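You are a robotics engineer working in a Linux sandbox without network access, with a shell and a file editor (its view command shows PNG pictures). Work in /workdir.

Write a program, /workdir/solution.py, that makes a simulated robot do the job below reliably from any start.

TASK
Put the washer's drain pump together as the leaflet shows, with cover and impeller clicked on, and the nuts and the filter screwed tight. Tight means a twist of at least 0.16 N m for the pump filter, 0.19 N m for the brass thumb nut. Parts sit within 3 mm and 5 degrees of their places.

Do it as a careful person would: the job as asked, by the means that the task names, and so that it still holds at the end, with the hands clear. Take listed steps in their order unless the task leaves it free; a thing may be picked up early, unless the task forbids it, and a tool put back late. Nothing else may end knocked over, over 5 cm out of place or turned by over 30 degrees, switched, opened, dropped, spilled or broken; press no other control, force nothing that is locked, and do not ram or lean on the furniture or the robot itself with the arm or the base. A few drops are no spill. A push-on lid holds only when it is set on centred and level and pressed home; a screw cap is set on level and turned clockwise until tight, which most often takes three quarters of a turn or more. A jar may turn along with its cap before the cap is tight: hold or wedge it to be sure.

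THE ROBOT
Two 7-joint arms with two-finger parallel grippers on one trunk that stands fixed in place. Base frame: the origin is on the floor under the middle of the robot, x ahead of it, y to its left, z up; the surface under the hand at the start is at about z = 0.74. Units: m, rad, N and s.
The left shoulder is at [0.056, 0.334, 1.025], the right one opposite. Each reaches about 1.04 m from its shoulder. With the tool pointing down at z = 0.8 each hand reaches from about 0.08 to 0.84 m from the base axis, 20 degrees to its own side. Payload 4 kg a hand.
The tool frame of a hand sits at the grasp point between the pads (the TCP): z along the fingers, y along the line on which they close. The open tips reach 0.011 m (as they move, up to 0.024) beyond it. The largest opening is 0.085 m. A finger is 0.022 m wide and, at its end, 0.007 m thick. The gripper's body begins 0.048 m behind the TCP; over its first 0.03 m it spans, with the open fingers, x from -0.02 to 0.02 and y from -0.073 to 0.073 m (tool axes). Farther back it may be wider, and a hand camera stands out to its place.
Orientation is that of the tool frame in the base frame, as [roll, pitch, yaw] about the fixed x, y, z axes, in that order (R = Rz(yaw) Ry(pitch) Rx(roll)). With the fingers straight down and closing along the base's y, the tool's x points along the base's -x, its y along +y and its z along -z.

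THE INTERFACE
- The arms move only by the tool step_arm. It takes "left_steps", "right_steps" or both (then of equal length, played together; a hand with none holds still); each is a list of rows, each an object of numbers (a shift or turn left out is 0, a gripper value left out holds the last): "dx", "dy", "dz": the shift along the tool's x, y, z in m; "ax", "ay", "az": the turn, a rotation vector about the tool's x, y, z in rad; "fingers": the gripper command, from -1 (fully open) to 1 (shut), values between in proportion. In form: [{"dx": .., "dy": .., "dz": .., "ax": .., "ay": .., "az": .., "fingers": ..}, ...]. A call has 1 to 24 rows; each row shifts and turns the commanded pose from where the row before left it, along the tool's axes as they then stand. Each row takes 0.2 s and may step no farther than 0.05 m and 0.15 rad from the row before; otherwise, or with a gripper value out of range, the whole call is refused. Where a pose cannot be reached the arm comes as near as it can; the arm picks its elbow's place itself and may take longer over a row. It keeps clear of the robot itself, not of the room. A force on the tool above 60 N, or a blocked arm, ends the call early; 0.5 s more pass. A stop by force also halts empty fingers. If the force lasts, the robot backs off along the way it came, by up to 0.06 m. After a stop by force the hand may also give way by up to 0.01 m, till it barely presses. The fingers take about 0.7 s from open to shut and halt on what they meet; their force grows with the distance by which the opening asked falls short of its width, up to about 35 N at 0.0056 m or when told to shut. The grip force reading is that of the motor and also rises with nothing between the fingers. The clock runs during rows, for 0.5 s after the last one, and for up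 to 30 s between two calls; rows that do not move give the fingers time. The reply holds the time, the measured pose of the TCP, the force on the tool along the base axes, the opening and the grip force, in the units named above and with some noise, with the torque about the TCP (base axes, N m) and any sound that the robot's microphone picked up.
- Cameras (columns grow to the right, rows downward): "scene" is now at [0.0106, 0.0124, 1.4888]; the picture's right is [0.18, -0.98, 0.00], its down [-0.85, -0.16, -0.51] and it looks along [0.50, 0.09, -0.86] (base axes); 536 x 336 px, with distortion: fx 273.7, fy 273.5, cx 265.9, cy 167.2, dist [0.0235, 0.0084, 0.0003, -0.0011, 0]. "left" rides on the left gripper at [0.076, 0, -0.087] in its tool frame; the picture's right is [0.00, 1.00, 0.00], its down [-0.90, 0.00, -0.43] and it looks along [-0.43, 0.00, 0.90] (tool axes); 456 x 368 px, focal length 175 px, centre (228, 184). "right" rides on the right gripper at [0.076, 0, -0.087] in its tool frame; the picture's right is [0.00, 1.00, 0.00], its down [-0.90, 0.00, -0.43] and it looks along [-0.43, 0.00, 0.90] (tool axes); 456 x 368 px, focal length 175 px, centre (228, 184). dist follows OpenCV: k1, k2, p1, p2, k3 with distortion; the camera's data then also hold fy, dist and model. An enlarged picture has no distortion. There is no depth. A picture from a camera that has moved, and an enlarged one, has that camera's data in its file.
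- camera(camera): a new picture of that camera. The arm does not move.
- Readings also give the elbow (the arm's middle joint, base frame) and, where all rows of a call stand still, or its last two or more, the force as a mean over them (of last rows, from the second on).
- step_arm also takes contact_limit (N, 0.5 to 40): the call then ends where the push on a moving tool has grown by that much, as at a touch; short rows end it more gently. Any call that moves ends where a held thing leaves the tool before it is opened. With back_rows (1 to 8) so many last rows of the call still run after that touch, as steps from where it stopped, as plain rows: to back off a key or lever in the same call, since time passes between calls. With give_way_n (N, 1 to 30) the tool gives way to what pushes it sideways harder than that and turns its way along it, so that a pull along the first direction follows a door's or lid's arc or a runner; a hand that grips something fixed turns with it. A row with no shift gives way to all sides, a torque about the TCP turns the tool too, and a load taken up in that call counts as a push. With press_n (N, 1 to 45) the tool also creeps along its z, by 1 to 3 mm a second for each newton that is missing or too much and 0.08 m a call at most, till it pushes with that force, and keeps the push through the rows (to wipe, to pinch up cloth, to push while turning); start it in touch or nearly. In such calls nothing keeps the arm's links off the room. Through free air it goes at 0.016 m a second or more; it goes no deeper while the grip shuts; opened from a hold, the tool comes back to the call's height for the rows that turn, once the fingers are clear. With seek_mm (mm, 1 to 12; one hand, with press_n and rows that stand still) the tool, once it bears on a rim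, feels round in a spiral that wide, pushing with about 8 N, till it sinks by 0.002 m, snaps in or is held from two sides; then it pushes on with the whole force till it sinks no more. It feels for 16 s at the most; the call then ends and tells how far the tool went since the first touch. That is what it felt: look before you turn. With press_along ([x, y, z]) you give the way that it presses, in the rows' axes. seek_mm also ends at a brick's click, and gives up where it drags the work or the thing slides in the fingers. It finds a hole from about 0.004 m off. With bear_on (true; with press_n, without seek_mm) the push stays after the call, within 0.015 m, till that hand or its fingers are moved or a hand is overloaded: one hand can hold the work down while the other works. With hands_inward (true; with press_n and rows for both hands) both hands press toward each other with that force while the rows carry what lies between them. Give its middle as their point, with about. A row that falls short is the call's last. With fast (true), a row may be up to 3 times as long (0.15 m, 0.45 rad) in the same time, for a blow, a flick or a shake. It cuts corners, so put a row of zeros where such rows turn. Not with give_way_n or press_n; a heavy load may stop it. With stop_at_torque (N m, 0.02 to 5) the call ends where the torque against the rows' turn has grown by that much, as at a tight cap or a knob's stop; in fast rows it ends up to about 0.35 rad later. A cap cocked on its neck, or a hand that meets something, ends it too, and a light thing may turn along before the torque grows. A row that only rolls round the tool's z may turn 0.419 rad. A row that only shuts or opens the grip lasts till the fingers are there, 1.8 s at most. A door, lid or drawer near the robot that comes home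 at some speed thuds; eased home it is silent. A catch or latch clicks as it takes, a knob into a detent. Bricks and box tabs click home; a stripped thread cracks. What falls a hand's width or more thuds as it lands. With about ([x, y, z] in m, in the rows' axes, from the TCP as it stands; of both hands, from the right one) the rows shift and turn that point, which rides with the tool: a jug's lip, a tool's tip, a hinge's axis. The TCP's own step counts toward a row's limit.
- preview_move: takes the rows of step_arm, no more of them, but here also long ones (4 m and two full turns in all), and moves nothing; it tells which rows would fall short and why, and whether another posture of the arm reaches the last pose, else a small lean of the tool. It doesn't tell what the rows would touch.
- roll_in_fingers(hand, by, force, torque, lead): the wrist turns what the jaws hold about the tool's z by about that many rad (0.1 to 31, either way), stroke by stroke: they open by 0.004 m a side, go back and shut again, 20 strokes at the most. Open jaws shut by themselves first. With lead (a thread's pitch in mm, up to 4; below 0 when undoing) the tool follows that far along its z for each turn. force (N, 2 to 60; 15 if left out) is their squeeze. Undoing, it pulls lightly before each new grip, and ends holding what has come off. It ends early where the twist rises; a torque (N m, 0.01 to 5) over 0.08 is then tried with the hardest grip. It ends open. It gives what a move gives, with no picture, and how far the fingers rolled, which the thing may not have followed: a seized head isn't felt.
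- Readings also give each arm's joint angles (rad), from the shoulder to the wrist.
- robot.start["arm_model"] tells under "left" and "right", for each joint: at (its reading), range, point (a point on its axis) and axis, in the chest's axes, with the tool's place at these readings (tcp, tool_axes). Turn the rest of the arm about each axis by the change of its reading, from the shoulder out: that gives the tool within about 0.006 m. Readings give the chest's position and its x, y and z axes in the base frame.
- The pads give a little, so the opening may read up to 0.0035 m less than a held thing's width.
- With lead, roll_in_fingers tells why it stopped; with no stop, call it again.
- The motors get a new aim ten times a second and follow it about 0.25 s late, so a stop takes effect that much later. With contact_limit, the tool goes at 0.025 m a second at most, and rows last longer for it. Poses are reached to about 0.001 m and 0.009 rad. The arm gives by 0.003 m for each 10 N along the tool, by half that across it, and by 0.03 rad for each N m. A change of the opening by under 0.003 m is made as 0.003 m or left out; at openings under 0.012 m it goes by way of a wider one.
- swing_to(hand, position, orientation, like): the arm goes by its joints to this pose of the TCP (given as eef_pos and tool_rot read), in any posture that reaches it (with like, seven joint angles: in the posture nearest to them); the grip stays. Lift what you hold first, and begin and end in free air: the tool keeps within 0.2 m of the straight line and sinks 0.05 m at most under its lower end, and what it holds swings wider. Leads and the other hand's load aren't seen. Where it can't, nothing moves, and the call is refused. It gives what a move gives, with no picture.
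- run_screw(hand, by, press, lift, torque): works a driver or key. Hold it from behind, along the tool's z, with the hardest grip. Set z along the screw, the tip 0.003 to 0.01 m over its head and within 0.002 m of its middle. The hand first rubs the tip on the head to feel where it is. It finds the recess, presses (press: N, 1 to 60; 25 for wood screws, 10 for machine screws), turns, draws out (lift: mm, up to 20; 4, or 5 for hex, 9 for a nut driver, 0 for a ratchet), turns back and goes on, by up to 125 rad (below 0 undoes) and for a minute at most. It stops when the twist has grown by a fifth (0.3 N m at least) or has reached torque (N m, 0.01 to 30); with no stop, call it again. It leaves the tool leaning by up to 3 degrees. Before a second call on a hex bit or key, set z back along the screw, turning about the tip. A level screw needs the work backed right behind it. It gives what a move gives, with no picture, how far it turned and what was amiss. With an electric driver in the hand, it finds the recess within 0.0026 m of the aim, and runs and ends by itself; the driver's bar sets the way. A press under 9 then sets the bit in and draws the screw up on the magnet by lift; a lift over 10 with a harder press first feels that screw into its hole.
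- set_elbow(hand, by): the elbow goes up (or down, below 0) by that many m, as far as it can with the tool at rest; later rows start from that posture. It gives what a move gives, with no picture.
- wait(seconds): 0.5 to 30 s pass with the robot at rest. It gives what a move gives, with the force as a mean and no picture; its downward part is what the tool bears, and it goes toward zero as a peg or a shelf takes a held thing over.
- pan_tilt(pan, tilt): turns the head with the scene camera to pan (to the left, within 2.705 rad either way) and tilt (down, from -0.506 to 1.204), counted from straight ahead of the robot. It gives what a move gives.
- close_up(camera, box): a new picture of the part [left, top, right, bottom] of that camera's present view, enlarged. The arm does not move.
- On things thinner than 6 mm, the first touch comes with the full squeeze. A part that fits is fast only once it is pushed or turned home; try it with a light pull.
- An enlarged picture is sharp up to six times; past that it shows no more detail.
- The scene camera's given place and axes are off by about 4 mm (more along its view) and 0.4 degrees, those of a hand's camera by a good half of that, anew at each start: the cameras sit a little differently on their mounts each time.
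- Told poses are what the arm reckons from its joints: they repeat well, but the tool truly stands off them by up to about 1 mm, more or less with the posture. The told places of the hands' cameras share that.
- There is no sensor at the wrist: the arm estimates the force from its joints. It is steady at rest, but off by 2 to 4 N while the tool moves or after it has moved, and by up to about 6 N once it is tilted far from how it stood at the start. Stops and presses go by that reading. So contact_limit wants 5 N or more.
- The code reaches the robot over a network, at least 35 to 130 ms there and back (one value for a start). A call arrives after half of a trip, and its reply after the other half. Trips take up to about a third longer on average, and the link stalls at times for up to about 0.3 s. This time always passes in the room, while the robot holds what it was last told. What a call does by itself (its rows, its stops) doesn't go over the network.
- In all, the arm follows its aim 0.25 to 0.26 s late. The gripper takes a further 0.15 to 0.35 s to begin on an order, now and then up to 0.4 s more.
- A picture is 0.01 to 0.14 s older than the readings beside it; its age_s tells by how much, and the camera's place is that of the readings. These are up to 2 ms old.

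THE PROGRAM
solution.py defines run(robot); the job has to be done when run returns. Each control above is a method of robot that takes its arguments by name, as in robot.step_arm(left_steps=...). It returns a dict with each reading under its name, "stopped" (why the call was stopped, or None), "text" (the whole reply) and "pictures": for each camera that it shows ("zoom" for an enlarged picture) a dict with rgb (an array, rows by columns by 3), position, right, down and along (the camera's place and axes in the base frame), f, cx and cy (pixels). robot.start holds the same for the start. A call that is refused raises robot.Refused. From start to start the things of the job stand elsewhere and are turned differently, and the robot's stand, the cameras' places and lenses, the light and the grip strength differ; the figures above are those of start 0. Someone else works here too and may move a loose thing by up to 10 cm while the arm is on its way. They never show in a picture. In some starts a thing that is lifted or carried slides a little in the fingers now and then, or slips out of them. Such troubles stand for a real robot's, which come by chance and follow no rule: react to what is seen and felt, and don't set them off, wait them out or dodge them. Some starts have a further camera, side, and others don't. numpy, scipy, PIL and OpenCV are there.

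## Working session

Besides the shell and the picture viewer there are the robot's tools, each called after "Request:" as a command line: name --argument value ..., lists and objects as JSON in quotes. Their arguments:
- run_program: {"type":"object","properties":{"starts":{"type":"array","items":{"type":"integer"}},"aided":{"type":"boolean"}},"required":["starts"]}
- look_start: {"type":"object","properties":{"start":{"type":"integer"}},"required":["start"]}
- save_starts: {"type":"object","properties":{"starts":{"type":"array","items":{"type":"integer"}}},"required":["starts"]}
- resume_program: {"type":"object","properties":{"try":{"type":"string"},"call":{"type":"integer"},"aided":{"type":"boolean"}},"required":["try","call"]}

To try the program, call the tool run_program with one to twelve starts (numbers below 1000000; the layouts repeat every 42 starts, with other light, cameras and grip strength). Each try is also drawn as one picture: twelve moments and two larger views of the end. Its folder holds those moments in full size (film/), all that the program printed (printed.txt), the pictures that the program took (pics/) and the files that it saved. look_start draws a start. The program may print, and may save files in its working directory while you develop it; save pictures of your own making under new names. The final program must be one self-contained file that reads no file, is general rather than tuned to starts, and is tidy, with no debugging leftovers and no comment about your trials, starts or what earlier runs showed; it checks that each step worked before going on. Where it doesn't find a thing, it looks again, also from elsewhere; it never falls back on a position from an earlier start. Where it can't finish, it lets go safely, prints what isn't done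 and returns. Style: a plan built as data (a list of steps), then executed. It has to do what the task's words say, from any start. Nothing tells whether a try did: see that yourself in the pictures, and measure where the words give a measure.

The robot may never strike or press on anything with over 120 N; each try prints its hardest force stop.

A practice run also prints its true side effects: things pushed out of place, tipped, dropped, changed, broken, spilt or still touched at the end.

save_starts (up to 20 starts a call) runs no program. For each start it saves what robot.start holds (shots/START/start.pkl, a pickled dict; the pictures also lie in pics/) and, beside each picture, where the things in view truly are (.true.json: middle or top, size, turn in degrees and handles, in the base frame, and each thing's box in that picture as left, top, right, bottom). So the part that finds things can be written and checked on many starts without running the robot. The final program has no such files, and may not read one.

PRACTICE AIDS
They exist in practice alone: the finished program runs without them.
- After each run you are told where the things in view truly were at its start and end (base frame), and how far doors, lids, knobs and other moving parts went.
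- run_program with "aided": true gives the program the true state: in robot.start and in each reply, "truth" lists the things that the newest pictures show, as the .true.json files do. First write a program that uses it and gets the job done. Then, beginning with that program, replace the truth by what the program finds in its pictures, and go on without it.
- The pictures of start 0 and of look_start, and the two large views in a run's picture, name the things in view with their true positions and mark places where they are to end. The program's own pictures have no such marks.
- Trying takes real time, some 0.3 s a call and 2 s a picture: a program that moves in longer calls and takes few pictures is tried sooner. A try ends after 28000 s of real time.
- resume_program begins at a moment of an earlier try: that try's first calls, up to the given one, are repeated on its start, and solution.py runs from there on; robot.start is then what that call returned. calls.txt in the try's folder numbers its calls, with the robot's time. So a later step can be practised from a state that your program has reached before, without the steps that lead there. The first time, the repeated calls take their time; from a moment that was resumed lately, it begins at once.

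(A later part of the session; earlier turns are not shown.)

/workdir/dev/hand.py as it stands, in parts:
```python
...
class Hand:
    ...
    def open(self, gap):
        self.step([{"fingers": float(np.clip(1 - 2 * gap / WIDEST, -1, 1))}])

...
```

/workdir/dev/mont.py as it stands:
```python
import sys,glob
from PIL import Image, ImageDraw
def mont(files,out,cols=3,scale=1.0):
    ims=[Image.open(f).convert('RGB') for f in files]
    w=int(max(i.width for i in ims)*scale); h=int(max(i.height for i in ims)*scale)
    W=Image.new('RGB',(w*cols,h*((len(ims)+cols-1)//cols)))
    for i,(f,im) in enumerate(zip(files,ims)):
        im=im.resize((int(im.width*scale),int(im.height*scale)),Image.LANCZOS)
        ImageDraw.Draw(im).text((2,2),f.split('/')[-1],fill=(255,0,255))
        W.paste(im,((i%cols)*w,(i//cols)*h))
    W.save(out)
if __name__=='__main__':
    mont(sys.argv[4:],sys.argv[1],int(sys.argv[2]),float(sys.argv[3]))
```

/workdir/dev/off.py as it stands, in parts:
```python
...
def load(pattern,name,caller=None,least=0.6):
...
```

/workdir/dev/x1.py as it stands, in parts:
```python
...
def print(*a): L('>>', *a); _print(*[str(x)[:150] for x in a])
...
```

```bash
cd /workdir/dev; cat job.py
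```

```text
PLAY = 14.0     # how much wider than a part the fingers open to take it


def yaw(pose):
    return np.arctan2(pose[1, 0], pose[0, 0])


def tilt(pose):
    return np.arccos(np.clip(abs(pose[2, 2]), 0, 1))


def grasps(part):
    """Tool poses that hold a part, with the fingers closing along a level line."""
    width, height, past = part.kind.grip
    if tilt(part.pose) > 0.5:
        headings = np.arctan2(part.pose[1, 2], part.pose[0, 2]) + np.radians([0, 180])
    else:
        headings = yaw(part.pose) + np.radians(part.kind.holds or range(0, 360, 15))
    for lean in np.radians([0, 12, -12, 24, -24, 36, -36]):
        for heading in headings:
            yield (frame(carry(part.pose, height * Z)) @ attitude(heading) @ frame(turn=lean * Y)
                   @ frame((0, part.kind.aside, past - 5 * abs(lean) - tip_reach(width))))


def ease(bench, hand, part, pose, gap, grip=None):
    """How easy a tool pose is for a hand, the higher the better; None if it won't do."""
    strain = max(hand.strain(pose), hand.strain(bench.above(pose, part, grip)))
    if strain > 1:
        return None
    room = bench.room(pose, gap, part)
    return None if room < 0.5 else min(room, 8) / 4 - 2 * strain ** 3 - 2 * tilt(pose)


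def choose(bench, part, goals, play, leaning):
    """The easiest way to bring a part to one of the goals: the hand, its grip and the goal."""
    width, ways = part.kind.grip[0], []
    for hand in bench.hands:
        for pose in grasps(part):
            grip = inv(part.pose) @ pose
            if not leaning and tilt(grip) > 0.05:
                continue
            taking = ease(bench, hand, part, pose, width + PLAY, grip)
            for goal in goals if taking is not None else ():
                placing = ease(bench, hand, part, goal @ grip, width + play, grip)
                if placing is not None:
                    ways.append((taking + placing, hand, grip, goal))
    for _, hand, grip, goal in sorted(ways, key=lambda way: -way[0])[:12]:
        pick = part.pose @ grip
        bench.make_way(hand, pick, goal)
        if hand.can_pass(*bench.route(hand.pose, pick), *bench.route(pick, goal @ grip, part, grip)):
            return hand, grip, goal
    return None


def take(bench, hand, part, grip):
    """Look at a part from close by and grip it. Returns the tool's pose in the part's frame."""
    kind, width = part.kind, part.kind.grip[0]
    top = part.points()[:, 2].max()
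    height = top + 12 - carry(part.pose @ grip, tip_reach(width) * Z)[2]
    hand.open(width + PLAY)
    bench.travel(hand, raised(part.pose @ grip, height))
    view = hand.look(np.concatenate([part.points() + shift for shift in (8 * X, -8 * X, 8 * Y, -8 * Y)]))
    pose = search(kind.solids, [part.pose], level_shifts(8, 1.0), view, 1.0, bench.bodies(part))
    pose, share = fit_level(kind, pose, view, bench.bodies(part))
    if share < 0.6:
        raise Trouble(f"the {kind.name} is not where it was")
    part.pose = pose
    hand.settle(raised(pose @ grip, height))
    if hand.feel(pose @ grip, 8) > 2:
        raise Trouble(f"the fingers met something beside the {kind.name}")
    hand.settle(pose @ grip)
    hand.open(0)
    if abs(hand.gap - width) > 4:
        raise Trouble(f"the fingers missed the {kind.name}")
    return inv(pose) @ hand.pose


def relay(bench, part):
    """Put a part down where the hands reach it well."""
    spots = [(x, y) for x in range(380, 521, 35) for y in range(-120, 241, 30)]
    others = np.concatenate([thing.points()[::4, :2] for thing in bench.known(part)])

    def merit(spot):
        free = np.linalg.norm(others - spot, axis=1).min() - part.kind.radius
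        return min(free, 50) - 0.1 * np.linalg.norm(np.subtract(spot, (470, 0.5 * bench.body.pose[1, 3])))
    spot = (*max(spots, key=merit), TABLE)
    middle = frame((*-carry(part.pose, part.kind.patch[2] * Z)[:2], -TABLE)) @ part.pose
    goals = [frame(spot, angle * Z) @ middle for angle in np.radians(range(0, 360, 30))]
    way = choose(bench, part, goals, PLAY, True)
    if way is None:
        raise Trouble(f"no hand reaches the {part.kind.name}")
    hand, grip, goal = way
    grip = take(bench, hand, part, grip)
    bench.travel(hand, raised(goal, 15) @ grip, part, grip)
    hand.feel(raised(goal, -3) @ grip, 6)
    part.pose = goal
    hand.open(part.kind.grip[0] + PLAY)
    hand.go(bench.above(hand.pose))


def seats(bench, step):
    folds = step.kind.folds if step.keyed else 24
    return [raised(bench.body.pose, step.proud + step.fall) @ frame(step.seat, 2 * np.pi * index / folds * Z)
            for index in range(folds)]


def sight_pump(bench, hand, *but):
    """Take the pump's place anew from this view, so that the camera's errors cancel."""
    body = bench.body
    view = hand.look(carry(body.pose, [(x, y, z) for x in (-40, 36) for y in (-78, 78) for z in (45, 80)]))
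    pose, share = fit(BODY.solids, body.pose, [view], body.pose, [1.5, 1.5, 0.5, 0.002, 0.002, 0.01],
                      bench.bodies(body, *but), 1.5)
    if share > 0.6 and in_sight(BODY, pose, view, bench.bodies(body, *but)) > 0.15:
        body.pose = pose


def aim(bench, hand, part, step, grip):
    """Look at the pump and the held part. Returns the grip and the seat as they are seen."""
    kind = part.kind
    part.pose = hand.pose @ inv(grip)
    sight_pump(bench, hand)
    view = hand.look(np.concatenate([part.points() + shift for shift in (5 * Z, -5 * Z)]))
    pivot = hand.pose @ frame((tip_reach(hand.gap) - kind.grip[2]) * Z)
    shifts = level_shifts(7, 0.7)[:, (0, 2, 1)] @ pivot[:3, :3].T
    pose = search(kind.solids, [part.pose], shifts, view, 0.7, bench.bodies(part))
    pose, share = fit(kind.solids, pose, [view], pivot, [3, 0.7, 2, 0.003, 0.003, 0.03], bench.bodies(part), 1.5)
    if share < 0.3 or abs(hand.gap - kind.grip[0]) > 4:
        raise Trouble(f"the {kind.name} is not seen in the fingers")
    part.pose = pose
    seat = bench.body.pose @ frame(step.seat)
    turn = yaw(inv(seat) @ part.pose)
    if step.keyed:
        turn -= wrap(turn, 2 * np.pi / kind.folds)
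    return inv(part.pose) @ hand.pose, seat @ frame(turn=turn * Z)


def lower(hand, goal):
    """Push a held part down to a pose, feeling round for the way in where it bears too early."""
    for _ in range(3):
        if hand.feel(raised(goal, -2), 8, 3) < 4:
            return True
        hand.press(12, seek_mm=3)
        if hand.pose[2, 3] - goal[2, 3] < 2:
            return True
        goal = frame((*(hand.pose - goal)[:2, 3], 0)) @ goal
    return False


def inspect(bench, hand, part, seat):
    """Look at a part on the pump. Returns how far above the seat it is."""
    part.pose = seat
    view = hand.look(np.concatenate([part.points() + shift for shift in (8 * Z, -3 * Z)]))
    angles = turns(part.kind.folds, 0.1) if part.kind in (IMPELLER, FILTER) else [np.eye(4)]
    shifts = np.concatenate([level_shifts(2.2, 0.7) + height * Z for height in np.arange(-8, 12, 0.7)])
    pose = search(part.kind.solids, [seat @ turn for turn in angles], shifts, view, 0.7, bench.bodies(part))
    part.pose, share = fit(part.kind.solids, pose, [view], pose, [0.5, 0.5, 5, 0.01, 0.01, 0.1], bench.bodies(part), 1.5)
    if share < 0.5:
        raise Trouble(f"the {part.kind.name} is not seen on its seat")
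    return (inv(seat) @ part.pose)[2, 3]


def place(bench, part, step):
    """Bring a part to its seat and let go of it."""
    for _ in range(3):
        way = choose(bench, part, seats(bench, step), 8, part.kind is FILTER)
        if way:
            break
        relay(bench, part)
    else:
        raise Trouble(f"no hand brings the {part.kind.name} to the pump")
    hand, grip, seat = way
    grip = take(bench, hand, part, grip)
    hand.snapped = False
    bench.travel(hand, raised(seat, step.entry + 6 - step.proud - step.fall) @ grip, part, grip)
    for _ in range(3):
        for _ in range(3):
            grip, seat = aim(bench, hand, part, step, grip)
            hand.settle(raised(seat, step.entry + 4) @ grip)
            if np.linalg.norm((seat - part.pose)[:2, 3]) < 2:
                break
        if lower(hand, raised(seat, step.proud + step.fall) @ grip):
            break
        hand.lift((raised(seat, step.entry + 6) @ grip - hand.pose)[2, 3])
    else:
        raise Trouble(f"the {part.kind.name} does not go in")
    hand.open(part.kind.grip[0] + 8)
    part.seated = True
    hand.lift(30)
    if abs(inspect(bench, hand, part, seat) - step.proud) > 5.5:
        raise Trouble(f"the {part.kind.name} does not sit right")
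    return hand


def click(bench, hand, part, step):
    """Press on the top of a part with the shut fingers until it snaps home."""
    top = frame((*part.pose[:2, 3], part.points()[:, 2].max() + tip_reach(0)), hand.pose[:3, :3])
    hand.open(0)
    hand.settle(raised(top, 12))
    hand.feel(raised(top, -6), 6, 3)
    for force in (28, 38, 45, 45):
        if hand.snapped:
            break
        hand.press(force)
    hand.lift(30)
    if not hand.snapped:
        raise Trouble(f"the {part.kind.name} did not click")


def bed(bench, hand, part, step):
    """Nudge a ring toward the middle, from changing sides, until it lies flat."""
    seat = bench.body.pose @ frame(step.seat)
    outward = hand.angles(hand.pose)[2]
    for turn in np.radians([-45, 45, 0, 90]):
        if np.linalg.norm((part.pose - seat)[:3, 3]) < 1.5:
            return
        beside = frame(carry(seat, (tip_reach(55) + 2) * Z)) @ attitude(np.arctan2(outward[1], outward[0]) + turn)
        hand.open(72)
        hand.settle(raised(beside, 35))
        hand.feel(beside, 6)
        hand.open(55)
        hand.open(72)
        hand.lift(30)
        inspect(bench, hand, part, seat)
    if (part.pose - seat)[2, 3] > 2.5:
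        raise Trouble(f"the {part.kind.name} does not lie flat")


def stroke(hand, thread, angle, guarded):
    """Grip, turn clockwise and let go. Returns the twist that the fingers were left with, and whether it ended early."""
    hand.open(0)
    if abs(hand.gap - thread.width) > 4:
        raise Trouble("the fingers missed what they were to turn")
    count = max(3, int(angle / thread.rate))
    row = {"az": angle / count, "dz": thread.pitch * angle / count / (2000 * np.pi)}
    stopped = hand.step([row] * count, **({"stop_at_torque": 0.3} if guarded else {}))["stopped"]
    loaded = hand.torque[2]
    hand.open(thread.width + 9)
    return loaded - hand.torque[2], bool(stopped)


def screw(bench, hand, part, step):
    """Run a part down in long strokes and tighten it in short ones."""
    thread = step.thread
    seat = bench.body.pose @ frame(step.seat)

    def holding(heading, height):
        return frame(seat[:3, 3] + (height + thread.hold + tip_reach(thread.width)) * Z) @ attitude(heading)
    height, arcs = (part.pose - seat)[2, 3], []
    for hand in bench.hands:
        for middle in yaw(seat) + np.radians(thread.headings):
            eases = [ease(bench, hand, part, holding(middle + share * thread.sweep, height), thread.clear)
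                     for share in (-0.5, 0, 0.5)]
            if None not in eases:
                arcs.append((min(eases), hand, hand.angles(holding(middle, height))[0]))
    if not arcs:
        raise Trouble(f"no hand can turn the {part.kind.name}")
    _, hand, middle = max(arcs, key=lambda arc: arc[0])
    first, last = middle + thread.sweep / 2, middle - thread.sweep / 2
    hand.open(thread.clear)
    bench.travel(hand, holding(middle, height + 30))
    sight_pump(bench, hand)
    seat = bench.body.pose @ frame(step.seat)
    height = min(height + inspect(bench, hand, part, raised(seat, height)), step.proud)
    heading = first - (first - yaw(part.pose)) % thread.period
    hand.go(holding(heading, height + 30))
    if hand.feel(holding(heading, height), 8) > 3:
        raise Trouble(f"the fingers met something beside the {part.kind.name}")
    # A stop by torque springs back and slackens the thread, so only the short strokes, which have none, count.
    gentle, twists, turned = 0, [], 0.0
    while sum(sorted(twists)[-2:]) < 2 * (thread.tight + 0.06) or len(twists) < 2:
        if turned > 2 * np.pi * (step.proud / thread.pitch + 2.5):
            raise Trouble(f"the {part.kind.name} does not get tight")
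        if heading - last < (0.2 if gentle else 0.7):
            heading = first - (first - heading) % thread.period
            hand.open(thread.clear)
        hand.settle(holding(heading, height))
        twist, stopped = stroke(hand, thread, 0.1 if gentle else min(heading - last, 24 * thread.rate), not gentle)
        twists = twists + [twist] if gentle else []
        gentle = 6 if stopped or twist > 0.15 else max(0, gentle - 1)
        angle = heading - hand.angles(hand.pose)[0]
        heading, turned = heading - angle, turned + max(angle, 0.2)
        height = max(0.0, height - thread.pitch * angle / (2 * np.pi))
    hand.open(thread.clear)
    hand.lift(30)
    left = inspect(bench, hand, part, seat)
    print(part.kind.name, np.round(100 * np.array(twists)), 'turns', round(turned / 2 / np.pi, 2), 'left', round(left, 1))


@dataclass(frozen=True)
class Thread:
    pitch: float
    tight: float        # the twist that it needs
    rate: float         # the turn of a row
    width: float        # of what the fingers hold
    hold: float         # the height of the finger tips over the part's underside
    clear: float        # the opening for the way back
    period: float       # after which turn the part offers the same hold
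    headings: tuple     # that the middle of the strokes may have, against the pump
    sweep: float        # that the hand has room for


@dataclass(frozen=True)
class Step:
    kind: Kind
    seat: tuple         # in the frame of the pump body
    entry: float        # how far above its seat the part begins to engage
    proud: float = 0.0  # how far above its seat it rests until it is fastened
    fall: float = 0.0   # how far it slides down by itself once it is let go
    keyed: bool = False
    fasten: object = None
    thread: Thread = None


NUT_THREAD = Thread(1.0, 0.19, 0.13, 24.6, 4.0, 34, 1e-3, (90, -90), np.radians(92))
FILTER_THREAD = Thread(3.8, 0.16, 0.1, 12, 56, 66, np.pi, range(-60, 61, 10), np.radians(230))

PLAN = [
    Step(COVER, (COIL_X, 0, 26), 18, 1, keyed=True, fasten=click),
    Step(ROTOR, (0, 0, 27.7), 36),
    Step(GUIDE, (0, 0, 54), 29),
    Step(IMPELLER, (0, 0, 71), 12, 1, fasten=click),
    Step(RING, (0, 0, 60), 28, fall=25, fasten=bed),
    Step(HOUSING, (0, 0, 69), 21, keyed=True),
    Step(NUT, (0, STUD_Y, 75), 15, 5.5, fasten=screw, thread=NUT_THREAD),
    Step(NUT, (0, -STUD_Y, 75), 15, 5.5, fasten=screw, thread=NUT_THREAD),
    Step(FILTER, (0, 0, 95), 46, 8.5, fasten=screw, thread=FILTER_THREAD),
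]


def recover(bench):
    """Let go, get clear, and forget where the loose things were."""
    for hand in bench.hands:
        if hand.gap < WIDEST - 5:
            hand.open(hand.gap + 12)
        hand.lift(max(1.0, (bench.above(hand.pose) - hand.pose)[2, 3]))
    for thing in bench.things:
        if not thing.seated:
            thing.pose = None


def carry_out(bench, part, step):
    """Do one step of the plan, beginning it anew where it goes wrong."""
    hand = None
    for _ in range(3):
        try:
            if part.pose is None:
                bench.survey()
            if part.pose is None:
                raise Trouble(f"the {part.kind.name} is nowhere to be seen")
            if not part.seated:
                hand = place(bench, part, step)
            if step.fasten:
                step.fasten(bench, hand, part, step)
            return
        except Trouble as trouble:
            print(f"Once more, as {trouble}.")
            recover(bench)
    raise Trouble(f"the {part.kind.name} could not be fitted")
```

```bash
cd /workdir/runs; ls | tail -20; ls 026_start5 | head -80; grep -n "housing" 026_start5/log.txt | cut -c1-220; echo; grep -n "housing" 026_start8/log.txt | cut -c1-220; echo;  grep -n "housing" 026_start7/log.txt | cut -c1-220
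```

```text
016_start3
016_start4
017_start1
018_start1
019_start1
019_start2
019_start3
019_start4
020_start1
021_start3
022_start3
023_start3
024_start3
025_start3
026_start0
026_start3
026_start5
026_start6
026_start7
026_start8
calls.txt
film
film.png
fit001.pkl
fit001_other.jpg
fit002.pkl
fit002_body.jpg
fit003.pkl
fit003_cover.jpg
fit004.pkl
fit004_ring.jpg
fit005.pkl
fit005_impeller.jpg
fit006.pkl
fit006_guide.jpg
fit007.pkl
fit007_nut.jpg
fit008.pkl
fit008_nut.jpg
fit009.pkl
fit009_nut.jpg
fit010.pkl
fit010_other.jpg
fit011.pkl
fit011_housing.jpg
fit012.pkl
fit012_filter.jpg
fit013.pkl
fit013_rotor.jpg
fit014.pkl
fit014_filter.jpg
fit015.pkl
fit015_cover.jpg
fit016.pkl
fit016_body.jpg
fit017.pkl
fit017_cover.jpg
fit018.pkl
fit018_cover.jpg
fit019.pkl
fit019_rotor.jpg
fit020.pkl
fit020_body.jpg
fit021.pkl
fit021_rotor.jpg
fit022.pkl
fit022_body.jpg
fit023.pkl
fit023_rotor.jpg
fit024.pkl
fit024_body.jpg
fit025.pkl
fit025_rotor.jpg
fit026.pkl
fit026_body.jpg
fit027.pkl
fit027_rotor.jpg
fit028.pkl
fit028_body.jpg
fit029.pkl
fit029_rotor.jpg
fit030.pkl
fit030_body.jpg
fit031.pkl
fit031_rotor.jpg
fit032.pkl
fit032_body.jpg
fit033.pkl
fit033_rotor.jpg
fit034.pkl
fit034_body.jpg
fit035.pkl
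fit035_rotor.jpg
fit036.pkl
fit036_rotor.jpg
fit037.pkl
fit037_guide.jpg
fit038.pkl
fit038_body.jpg
fit039.pkl
17:   fit11 housing share 0.84 at [ 687.8 -179.1    0.1] rot [  -0.1    0.1 -174. ] moved [-0.2 -1.1  0.1] [0.1 0.1 1.6]
198:   fit51 housing share 0.70 at [ 687.2 -179.5   -0.1] rot [  -0.3   -0.  -173.8] moved [ 0.4 -0.5 -0.2] [-0.1  0.1  0.2]
210:   fit52 housing share 0.64 at [450.2  60.1   0.2] rot [  0.1  -0.1 125.6] moved [ 0.2 -0.   0.1] [-0.   0.  -0.3]
221:   fit54 housing share 0.36 at [647.2  61.5  95.8] rot [-0.4  0.2 -0.6] moved [-0.1  0.3 -0.5] [-0.   0.2  0.5]
222:   aim pump housing true-prior [-1.3  0.9  0.3] tilt 0 vs 0 true-fit [-8.4  0.5  0.8] tilt 0 vs 0
225:   fit56 housing share 0.38 at [646.8  68.6  93.6] rot [-0.1  0.1 -0.1] moved [-0.1  0.3 -0.1] [0.  0.2 0. ]
226:   aim pump housing true-prior [-8.4 -0.   0.9] tilt 0 vs 0 true-fit [-7.6 -0.3 -0.3] tilt 0 vs 0
237:   fit57 housing share 0.69 at [648.3  68.9  69.2] rot [-0.1 -0.1 -0.6] moved [ 0.3 -0.  -0.2] [-0.1  0.1 -0.2]
238:   inspect pump housing 0.2 [1.  0.7]

14:   fit8 housing share 0.85 at [ 781.  -176.2   -0.1] rot [ -0.3   0.  161.7] moved [-2.   1.8 -0.1] [-0.  -0.2  3.7]
15:   fit9 housing share 0.40 at [ 780.2 -183.2   -0.1] rot [  0.1  -0.  160.2] moved [ 0.2  2.8 -0.1] [0.  0.1 2.2]
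36:   fit14 housing share 0.22 at [815.4 331.8   0. ] rot [  0.   -0.  165.7] moved [-0.6 -1.2  0. ] [ 0.  -0.  -1.1]
37:   fit15 housing share 0.42 at [879.  152.8  -0.2] rot [ 0.  -0.  -0.5] moved [-1.  -0.2 -0.2] [ 0.  -0.  -0.5]
40:   fit16 housing share 0.80 at [ 780.4 -176.2   -0. ] rot [  0.   -0.1 -18.3] moved [ 0.4 -0.2 -0. ] [ 0.  -0.1 -0.7]
155:   fit37 housing share 0.73 at [ 780.2 -176.4    0.2] rot [ -0.1  -0.  -18.4] moved [-0.3 -0.2  0.2] [-0.1  0.  -0.2]
168:   fit38 housing share 0.70 at [380.3  59.4  -0. ] rot [ 0.2  0.  41.1] moved [0.3 0.4 0. ] [ 0.1  0.1 -0.6]
177:   fit40 housing share 0.47 at [602.1  69.4  90.9] rot [ 0.3  0.1 -0.5] moved [ 0.5 -1.1 -0.3] [-0.   0.1  0.3]
178:   aim pump housing true-prior [-1.3 -0.2  0.2] tilt 0 vs 0 true-fit [-1.1  0.9 -5.1] tilt 0 vs 0
184:   fit41 housing share 0.72 at [601.3  68.8  69.8] rot [ 0.1 -0.1  0.1] moved [-0.   0.1  0.3] [0.1 0.  0.4]
185:   inspect pump housing 0.7 [-0.  -0.6]

7:   fit3 housing share 0.18 at [569.9 629.   -0.1] rot [ -0.   -0.  -88.5] moved [ 0.9 -2.  -0.1] [-0.   0.  -0.7]
17:   fit11 housing share 0.86 at [ 694.1 -336.6   -0.2] rot [ 0.  -0.1 18.5] moved [ 0.1  0.4 -0.2] [ 0.  -0.1  1. ]
99:   fit26 housing share 0.24 at [565.7 627.2  -0. ] rot [ -0.    0.  -89.9] moved [-0.3 -0.8 -0. ] [ 0.   0.  -2.1]
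105:   fit30 housing share 0.86 at [ 694.1 -336.7   -0.2] rot [ 0.  -0.  18.5] moved [ 0.1  0.3 -0.2] [ 0. -0.  1.]
206:   fit48 housing share 0.71 at [ 693.6 -337.1    0.8] rot [ 0.   0.1 18.5] moved [0.5 0.7 1. ] [ 0.   0.1 -0. ]
214:   fit50 housing share 0.71 at [651.7 -79.6  96.1] rot [-0.  -0.   0.2] moved [-0.1  0.  -0.2] [-0.  -0.  -0.1]
215:   aim pump housing true-prior [0.5 0.6 0.6] tilt 0 vs 0 true-fit [-0.1  0.5  0.1] tilt 0 vs 0
221:   fit51 housing share 0.75 at [650.6 -79.7  70.3] rot [ 0.  -0.1  0.3] moved [0.4 0.3 0.9] [-0.1  0.1  0.2]
222:   inspect pump housing 0.6 [ 0.4 -0.4]
```

```bash
cd /workdir; python3 - <<'E'
import json,glob
for s in range(20):
    fs=glob.glob(f'shots/{s}/pics/*.true.json')
    seen={}
    for f in fs:
        d=json.load(open(f))
        d=d if isinstance(d,list) else d.get('things',d)
        for t in d:
            seen[t['name']]=t
    if s in (3,5,8):
        for k in seen: 
            if 'hous' in k or 'body' in k or 'leaf' in k or 'pump' in k: print(s,seen[k])
E
```

```text
3 {'name': 'pump housing', 'centre': [0.643, -0.211, 0.776], 'size': [0.156, 0.092, 0.072], 'yaw': -83.0, 'tilt': 0, 'foot_top_z': [0.74, 0.812], 'box': [60, 204, 113, 237]}
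3 {'name': 'pump filter', 'centre': [0.453, -0.238, 0.766], 'size': [0.058, 0.058, 0.07], 'yaw': -147.0, 'tilt': 79, 'foot_top_z': [0.731, 0.801], 'box': [27, 144, 66, 174]}
5 {'name': 'pump housing', 'centre': [0.688, -0.18, 0.776], 'size': [0.156, 0.092, 0.072], 'yaw': -84.0, 'tilt': 0, 'foot_top_z': [0.74, 0.812], 'box': [35, 207, 90, 240]}
5 {'name': 'pump filter', 'centre': [0.459, -0.097, 0.766], 'size': [0.058, 0.058, 0.07], 'yaw': -126.0, 'tilt': 79, 'foot_top_z': [0.726, 0.806], 'box': [35, 137, 75, 160]}
8 {'name': 'pump housing', 'centre': [0.78, -0.176, 0.776], 'size': [0.156, 0.092, 0.072], 'yaw': 72.0, 'tilt': 0, 'foot_top_z': [0.74, 0.812], 'box': [40, 238, 103, 274]}
8 {'name': 'pump filter', 'centre': [0.431, -0.219, 0.766], 'size': [0.058, 0.058, 0.07], 'yaw': 102.0, 'tilt': 79, 'foot_top_z': [0.721, 0.811]}
```

```bash
cd /workdir; python3 dev/mont.py /tmp/m.png 4 0.55 runs/026_start5/fit011_housing.jpg runs/026_start5/fit051_housing.jpg runs/026_start5/fit054_housing.jpg runs/026_start5/fit057_housing.jpg runs/026_start8/fit008_housing.jpg runs/026_start8/fit016_housing.jpg runs/026_start8/fit037_housing.jpg runs/026_start8/fit041_housing.jpg runs/026_start7/fit011_housing.jpg runs/026_start7/fit048_housing.jpg runs/026_start7/fit050_housing.jpg runs/026_start7/fit051_housing.jpg
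```

```text
(no output)
```

View /tmp/m.png

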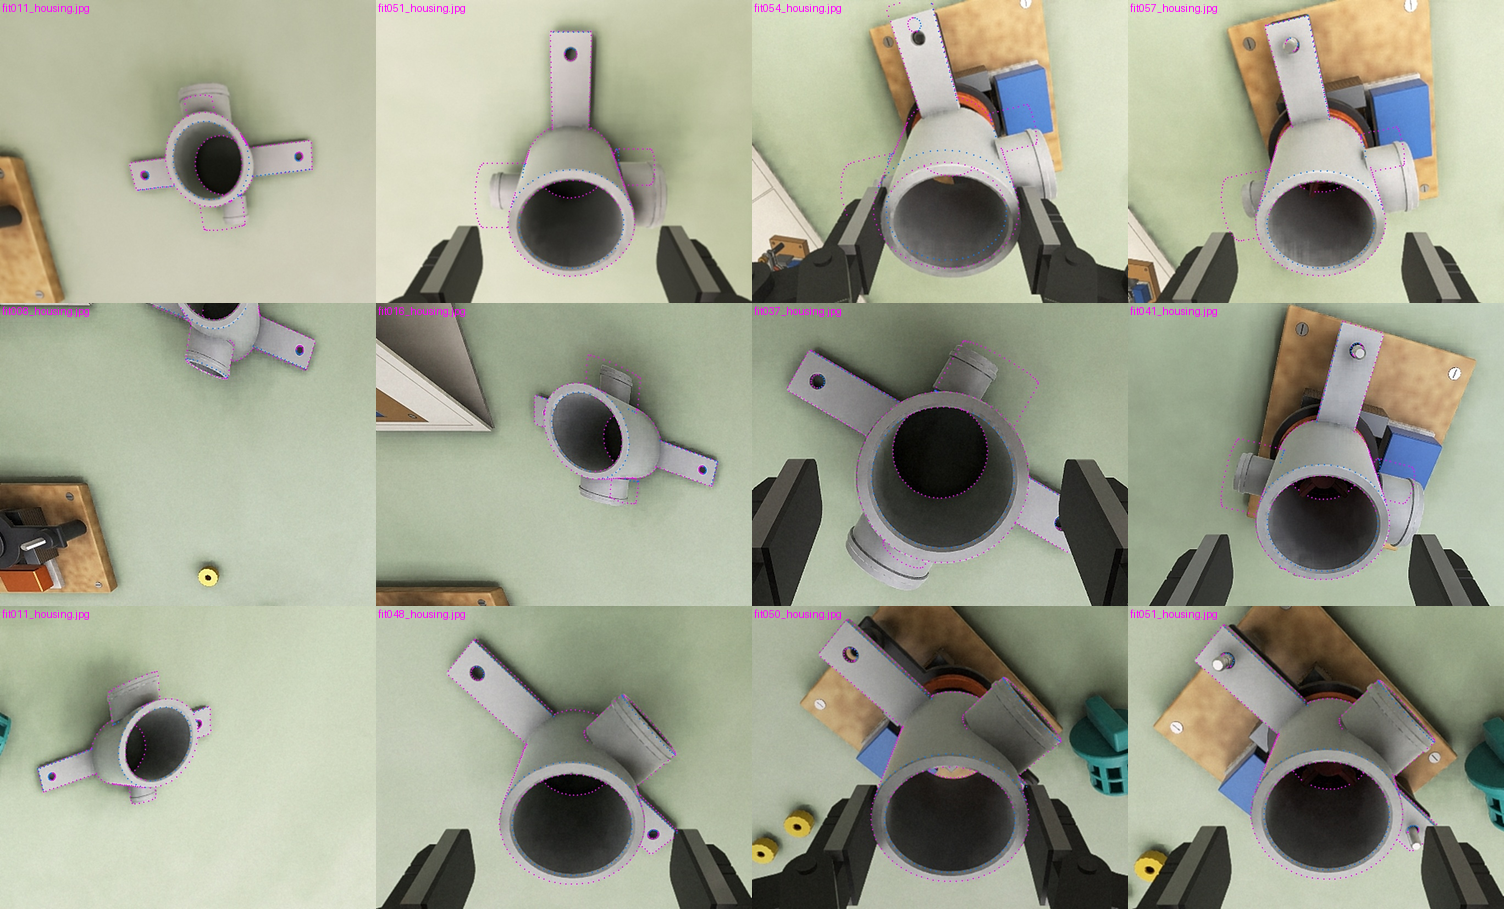

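```bash
cd /workdir; grep -n "rotor" runs/026_start0/log.txt | cut -c1-200 | head -30; awk '/fit.* rotor/{c++} c>=2' runs/026_start0/log.txt | head -60 | cut -c1-230
```

```text
20:   fit12 rotor share 0.87 at [458.  261.8  -0. ] rot [ 0.  -0.1 -0. ] moved [ 0.  -0.2 -0. ] [ 0.  -0.1 -0. ]
55:   fit19 rotor share 0.90 at [457.3 261.8   0. ] rot [ 0.1 -0.1 -0. ] moved [ 0.3 -0.   0. ] [0. 0. 0.]
62:   fit21 rotor share 0.47 at [605.9  24.9  68. ] rot [-0.4 -0.2 59.8] moved [ 1.5 -0.2 -2. ] [-0.2  0.  -0.1]
63:   aim magnet rotor true-prior [ 0.2 -0.7  0.3] tilt 0 vs 0 true-fit [-7.6 -0.5 -0.5] tilt 0 vs 0
67:   fit23 rotor share 0.44 at [607.3  24.8  70.8] rot [ 0.1 -0.4 59.8] moved [ 0.8  0.  -2.3] [-0.1  0.   0.1]
68:   aim magnet rotor true-prior [-7.6 -0.9 -0.5] tilt 1 vs 0 true-fit [-14.7  -1.    3.2] tilt 1 vs 0
71:   fit25 rotor share 0.31 at [605.1  23.2  67.5] rot [ 0.3 -0.1 60. ] moved [-0.6 -0.1 -1.2] [ 0.1  0.  -0.3]
72:   aim magnet rotor true-prior [-15.   -1.5   3.3] tilt 1 vs 0 true-fit [-20.   -1.2   3.1] tilt 1 vs 0
84:   fit27 rotor share 0.23 at [600.9  26.7  71.9] rot [-1.2  0.2 59.5] moved [ 1.  -0.1 -2.3] [ 0.   0.  -0.3]
85:   aim magnet rotor true-prior [-20.1  -0.7   0.3] tilt 1 vs 1 true-fit [-20.1  -0.7   0.3] tilt 1 vs 1
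86:>> Once more, as the magnet rotor is not seen in the fingers.
95:   fit31 rotor share 0.31 at [ 552.3 -109.2   -0. ] rot [ 0.  0. -0.] moved [-0.6 -1.1 -0. ] [ 0.  0. -0.]
99:   fit33 rotor share 0.22 at [ 554.2 -111.4   -0. ] rot [-0.  0.  0.] moved [-0.2 -0.8 -0. ] [-0.  0.  0.]
109:   fit39 rotor share 0.16 at [ 546.4 -119.4   -0. ] rot [ 0. -0.  0.] moved [ 0.4  0.1 -0. ] [ 0. -0.  0.]
110:   fit40 rotor share 0.18 at [ 548.  -116.1   -0. ] rot [0. 0. 0.] moved [-0.5  0.  -0. ] [0. 0. 0.]
115:   fit41 rotor share 0.24 at [ 550.9 -113.8    0. ] rot [-0. -0. -0.] moved [-0.  -0.2  0. ] [-0. -0. -0.]
116:   fit42 rotor share 0.22 at [ 550.8 -113.7    0.1] rot [-0. -0. -0.] moved [ 0.2 -0.5  0.1] [-0. -0. -0.]
119:   fit43 rotor share 0.31 at [ 551.  -109.9   -0. ] rot [ 0.  0. -0.] moved [-0.5 -0.8 -0. ] [ 0.  0. -0.]
123:   fit44 rotor share 0.18 at [ 549.9 -109.2   -0. ] rot [ 0.  0. -0.] moved [-0.1  0.3 -0. ] [ 0.  0. -0.]
133:>> Once more, as the magnet rotor is nowhere to be seen.
141:   fit48 rotor share 0.33 at [ 552.  -109.2   -0. ] rot [0. 0. 0.] moved [ 0.6  0.4 -0. ] [0. 0. 0.]
145:   fit50 rotor share 0.21 at [ 554.2 -111.5   -0. ] rot [ 0.  0. -0.] moved [-0.2  0.  -0. ] [ 0.  0. -0.]
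155:   fit56 rotor share 0.15 at [ 546.9 -119.1   -0. ] rot [0. 0. 0.] moved [ 0.4 -0.2 -0. ] [0. 0. 0.]
160:   fit57 rotor share 0.20 at [ 550.9 -113.5   -0.1] rot [ 0. -0.  0.] moved [-0.   1.  -0.1] [ 0. -0.  0.]
161:   fit58 rotor share 0.21 at [ 550.8 -113.3   -0.1] rot [ 0. -0. -0.] moved [ 0.3  0.8 -0.1] [ 0. -0. -0.]
164:   fit59 rotor share 0.30 at [ 551.  -109.7    0. ] rot [ 0. -0. -0.] moved [-0.5 -0.6  0. ] [ 0. -0. -0.]
168:   fit60 rotor share 0.17 at [ 549.6 -109.1    0. ] rot [ 0.  0. -0.] moved [-0.4  0.4  0. ] [ 0.  0. -0.]
178:>> Once more, as the magnet rotor is nowhere to be seen.
181:>> NOT DONE the magnet rotor could not be fitted
   fit19 rotor share 0.90 at [457.3 261.8   0. ] rot [ 0.1 -0.1 -0. ] moved [ 0.3 -0.   0. ] [0. 0. 0.]
#61 t75 step_ l n1  p[457.4 262.2  89.9] h-15 f[ 0.   0.  -0.2] tz-0.040 g19.9/0 
#62 t77 step_ l n7 {'contact_limit': 8} p[457.1 261.9  64.5] h-15 f[ 0.8 -0.3  1.3] tz0.020 g19.9/0 
#63 t78 step_ l n1  p[457.4 261.9  64.9] h-15 f[ 0.7 -0.3  1.5] tz0.020 g19.9/0 
#64 t80 step_ l n1  p[457.3 262.2  64.7] h-15 f[0.6 0.  1.4] tz-0.010 g5.9/34 
#65 t84 step_ l n19  p[599.9  19.8 133.5] h45 f[-1.1 -0.6  1. ] tz-0.020 g5.9/33 
   fit20 body share 0.75 at [601.9  19.8  -0.1] rot [ 0.1 -0.2 -0. ] moved [ 1.   0.6 -0.1] [-0.  -0.1  0.2]
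   fit21 rotor share 0.47 at [605.9  24.9  68. ] rot [-0.4 -0.2 59.8] moved [ 1.5 -0.2 -2. ] [-0.2  0.  -0.1]
   aim magnet rotor true-prior [ 0.2 -0.7  0.3] tilt 0 vs 0 true-fit [-7.6 -0.5 -0.5] tilt 0 vs 0
#68 t86 step_ l n1  p[596.1  14.3 132. ] h45 f[-0.8  0.1  1.8] tz-0.050 g5.9/33 
#69 t86 step_ l n1  p[596.2  14.1 132.5] h45 f[-0.7  0.2  1.7] tz-0.040 g5.9/32 
   fit22 body share 0.77 at [602.1  19.6   0. ] rot [ 0.1 -0.2 -0.1] moved [ 0.1 -0.1  0.1] [ 0.  -0.1 -0. ]
   fit23 rotor share 0.44 at [607.3  24.8  70.8] rot [ 0.1 -0.4 59.8] moved [ 0.8  0.  -2.3] [-0.1  0.   0.1]
   aim magnet rotor true-prior [-7.6 -0.9 -0.5] tilt 1 vs 0 true-fit [-14.7  -1.    3.2] tilt 1 vs 0
#72 t88 step_ l n1  p[591.    9.  129.5] h45 f[-0.9  0.3  0.5] tz-0.160 g5.9/33 
   fit24 body share 0.79 at [601.8  19.8   0.2] rot [ 0.1 -0.3 -0.1] moved [-0.3  0.2  0.1] [ 0. -0. -0.]
   fit25 rotor share 0.31 at [605.1  23.2  67.5] rot [ 0.3 -0.1 60. ] moved [-0.6 -0.1 -1.2] [ 0.1  0.  -0.3]
   aim magnet rotor true-prior [-15.   -1.5   3.3] tilt 1 vs 0 true-fit [-20.   -1.2   3.1] tilt 1 vs 0
#75 t89 step_ l n1  p[586.9   6.  129.1] h45 f[0.  1.5 0.4] tz-0.200 g5.9/33 
#76 t90 step_ l n14 {'contact_limit': 8} p[587.2   5.8 128.7] h45 f[-0.4  1.1  1.6] tz-0.170 g5.9/33 stopped in row 4 (left hand): TOUCH
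#77 t108 step_ l n5 {'press_n': 12, 'press_along': [0.006999942833473392, 0.004592524925586601, 0.999964954143462], 'seek_mm': 3} p[584.1   4.7 127.8] h43 f[ 0.2 -1.   7.9] tz-0.180 g5.6/33 the left tool went since the first touch
#78 t109 step_ l n14 {'contact_limit': 8} p[584.4   4.9 127.8] h44 f[-0.7  1.3  1. ] tz-0.170 g5.6/33 stopped in row 4 (left hand): TOUCH
#79 t126 step_ l n5 {'press_n': 12, 'press_along': [0.002999995500002025, -0.003592629694411733, 0.9999890464594492], 'seek_mm': 3} p[583.6   8.  127.1] h44 f[-3.3 -2.1  9.4] tz-0.020 g5.6/33 the left tool went since the first tou
#80 t127 step_ l n14 {'contact_limit': 8} p[583.9   9.1 127.2] h44 f[-1.  -1.3  1.1] tz0.010 g5.6/34 stopped in row 3 (left hand): TOUCH
#81 t145 step_ l n5 {'press_n': 12, 'press_along': [0.004999979166692708, -0.008592440445664106, 0.999950583866783], 'seek_mm': 3} p[581.4   8.5 127. ] h43 f[ 1.  -2.   7.3] tz-0.050 g5.6/33 the left tool went since the first touc
   lower False [-5.7  2.9 37.2]
#82 t145 step_ l n1  p[577.   10.6 126.8] h43 f[-0.2 -0.5  2.7] tz-0.150 g5.6/33 
#83 t146 step_ l n1  p[581.4   9.3 129.7] h44 f[-0.9 -0.1  0.4] tz-0.180 g5.6/33 
   fit26 body share 0.79 at [601.8  20.    0.2] rot [ 0.1 -0.3 -0.2] moved [0.1 0.1 0.1] [-0. -0. -0.]
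   fit27 rotor share 0.23 at [600.9  26.7  71.9] rot [-1.2  0.2 59.5] moved [ 1.  -0.1 -2.3] [ 0.   0.  -0.3]
   aim magnet rotor true-prior [-20.1  -0.7   0.3] tilt 1 vs 1 true-fit [-20.1  -0.7   0.3] tilt 1 vs 1
>> Once more, as the magnet rotor is not seen in the fingers.
#86 t148 step_ l n1  p[581.3   9.5 130.5] h44 f[-0.6  0.2  0.6] tz-0.200 g17.8/0 
#87 t149 step_ l n1  p[581.1   9.5 158.3] h44 f[0.1 0.5 0.4] tz-0.090 g17.8/0 
#88 t150 step_ r n1  p[ 379.7 -429.9  261.1] h0 f[-1.7  1.2 -0.7] tz-0.050 g85.1/0 
#89 t152 step_ l n8  p[600.4 219.  220.8] h-0 f[ 0.1  1.4 -0.4] tz-0.070 g17.8/0 
#90 t153 step_ l n1  p[600.3 219.4 220.7] h-0 f[0.6 1.4 0.2] tz-0.050 g84.7/0 
   fit28 ring share 0.96 at [728.6  60.4  -0.3] rot [-0. -0.  0.] moved [ 0.6  0.4 -0.3] [-0. -0.  0.]
   fit29 impeller share 0.94 at [527.9 275.9  -0.1] rot [ 0.  -0.  24.9] moved [-0.1 -0.1 -0.1] [ 0.  -0.  -5.1]
   fit30 guide share 0.16 at [682.2 -65.1  -0. ] rot [-0. -0. -0.] moved [ 0.2 -0.2 -0. ] [-0. -0. -0.]
   fit31 rotor share 0.31 at [ 552.3 -109.2   -0. ] rot [ 0.  0. -0.] moved [-0.6 -1.1 -0. ] [ 0.  0. -0.]
#97 t158 step_ r n9  p[ 599.9 -219.5  220. ] h0 f[-0.5  0.2 -0.5] tz0.090 g85.1/0 
#98 t158 step_ r n1  p[ 599.5 -219.9  219.9] h0 f[-0.1  0.3 -0.5] tz0.040 g85.1/0 
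   fit32 housing share 0.91 at [ 660.5 -124.3    0.3] rot [  0.1   0.1 -19.1] moved [ 0.5 -0.3  0.3] [ 0.1  0.1 -1.5]
   fit33 rotor share 0.22 at [ 554.2 -111.4   -0. ] rot [-0.  0.  0.] moved [-0.2 -0.8 -0. ] [-0.  0.  0.]
   fit34 nut share 0.75 at [535.3 157.4   0.4] rot [-0.  0.  0.] moved [ 0.8 -0.6  0.4] [-0.  0.  0.]
#104 t163 step_ l n7  p[399.8 220.1 220.3] h-0 f[0.4 0.5 0.2] tz-0.020 g84.7/0 
#105 t164 step_ l n1  p[400.1 220.1 220.2] h-0 f[0.5 0.5 0.2] tz-0.020 g84.7/0 
   fit35 filter share 0.75 at [ 370.8 -164.7   18.6] rot [ 37.3 -69.8  -3.1] moved [ 0.5 -3.4 -0.8] [ 0.  -0.1 -3.7]
   fit36 guide share 0.70 at [396.3  22.5   0.2] rot [-0.  0. -0.] moved [0.3 0.5 0.2] [-0.  0. -0.]
   fit37 nut share 0.85 at [446.2  80.8   0.2] rot [0. 0. 0.] moved [-0.3 -0.4  0.2] [0. 0. 0.]
#111 t169 step_ r n7  p[ 399.4 -220.1  219.6] h0 f[0.4 0.9 0.8] tz-0.030 g85.1/0 
#112 t170 step_ r n1  p[ 399.8 -220.   219.6] h0 f[0.6 0.9 0.6] tz-0.030 g85.1/0 
   fit38 filter share 0.78 at [ 369.4 -163.4   18.9] rot [ 37.  -69.8  -3.4] moved [ 1.1 -2.9 -0.5] [ 0.  -0.  -4.1]
   fit39 rotor share 0.16 at [ 546.4 -119.4   -0. ] rot [ 0. -0.  0.] moved [ 0.4  0.1 -0. ] [ 0. -0.  0.]
   fit40 rotor share 0.18 at [ 548.  -116.1   -0. ] rot [0. 0. 0.] moved [-0.5  0.  -0. ] [0. 0. 0.]
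#118 t175 step_ l n7  p[500.1 401.  219.8] h0 f[ 0.2 -0.4  0.8] tz-0.140 g84.7/0 
#119 t176 step_ l n1  p[499.8 400.5 219.9] h0 f[ 0.1 -0.3  0.7] tz-0.150 g84.7/0 
#122 t178 step_ r n7  p[ 500.  -400.1  219.5] h0 f[-1.8 -0.1 -0.3] tz0.090 g85.1/0 
#123 t179 step_ r n1  p[ 500.1 -400.1  219.6] h0 f[-1.9  0.1 -0.3] tz0.100 g85.1/0 
```

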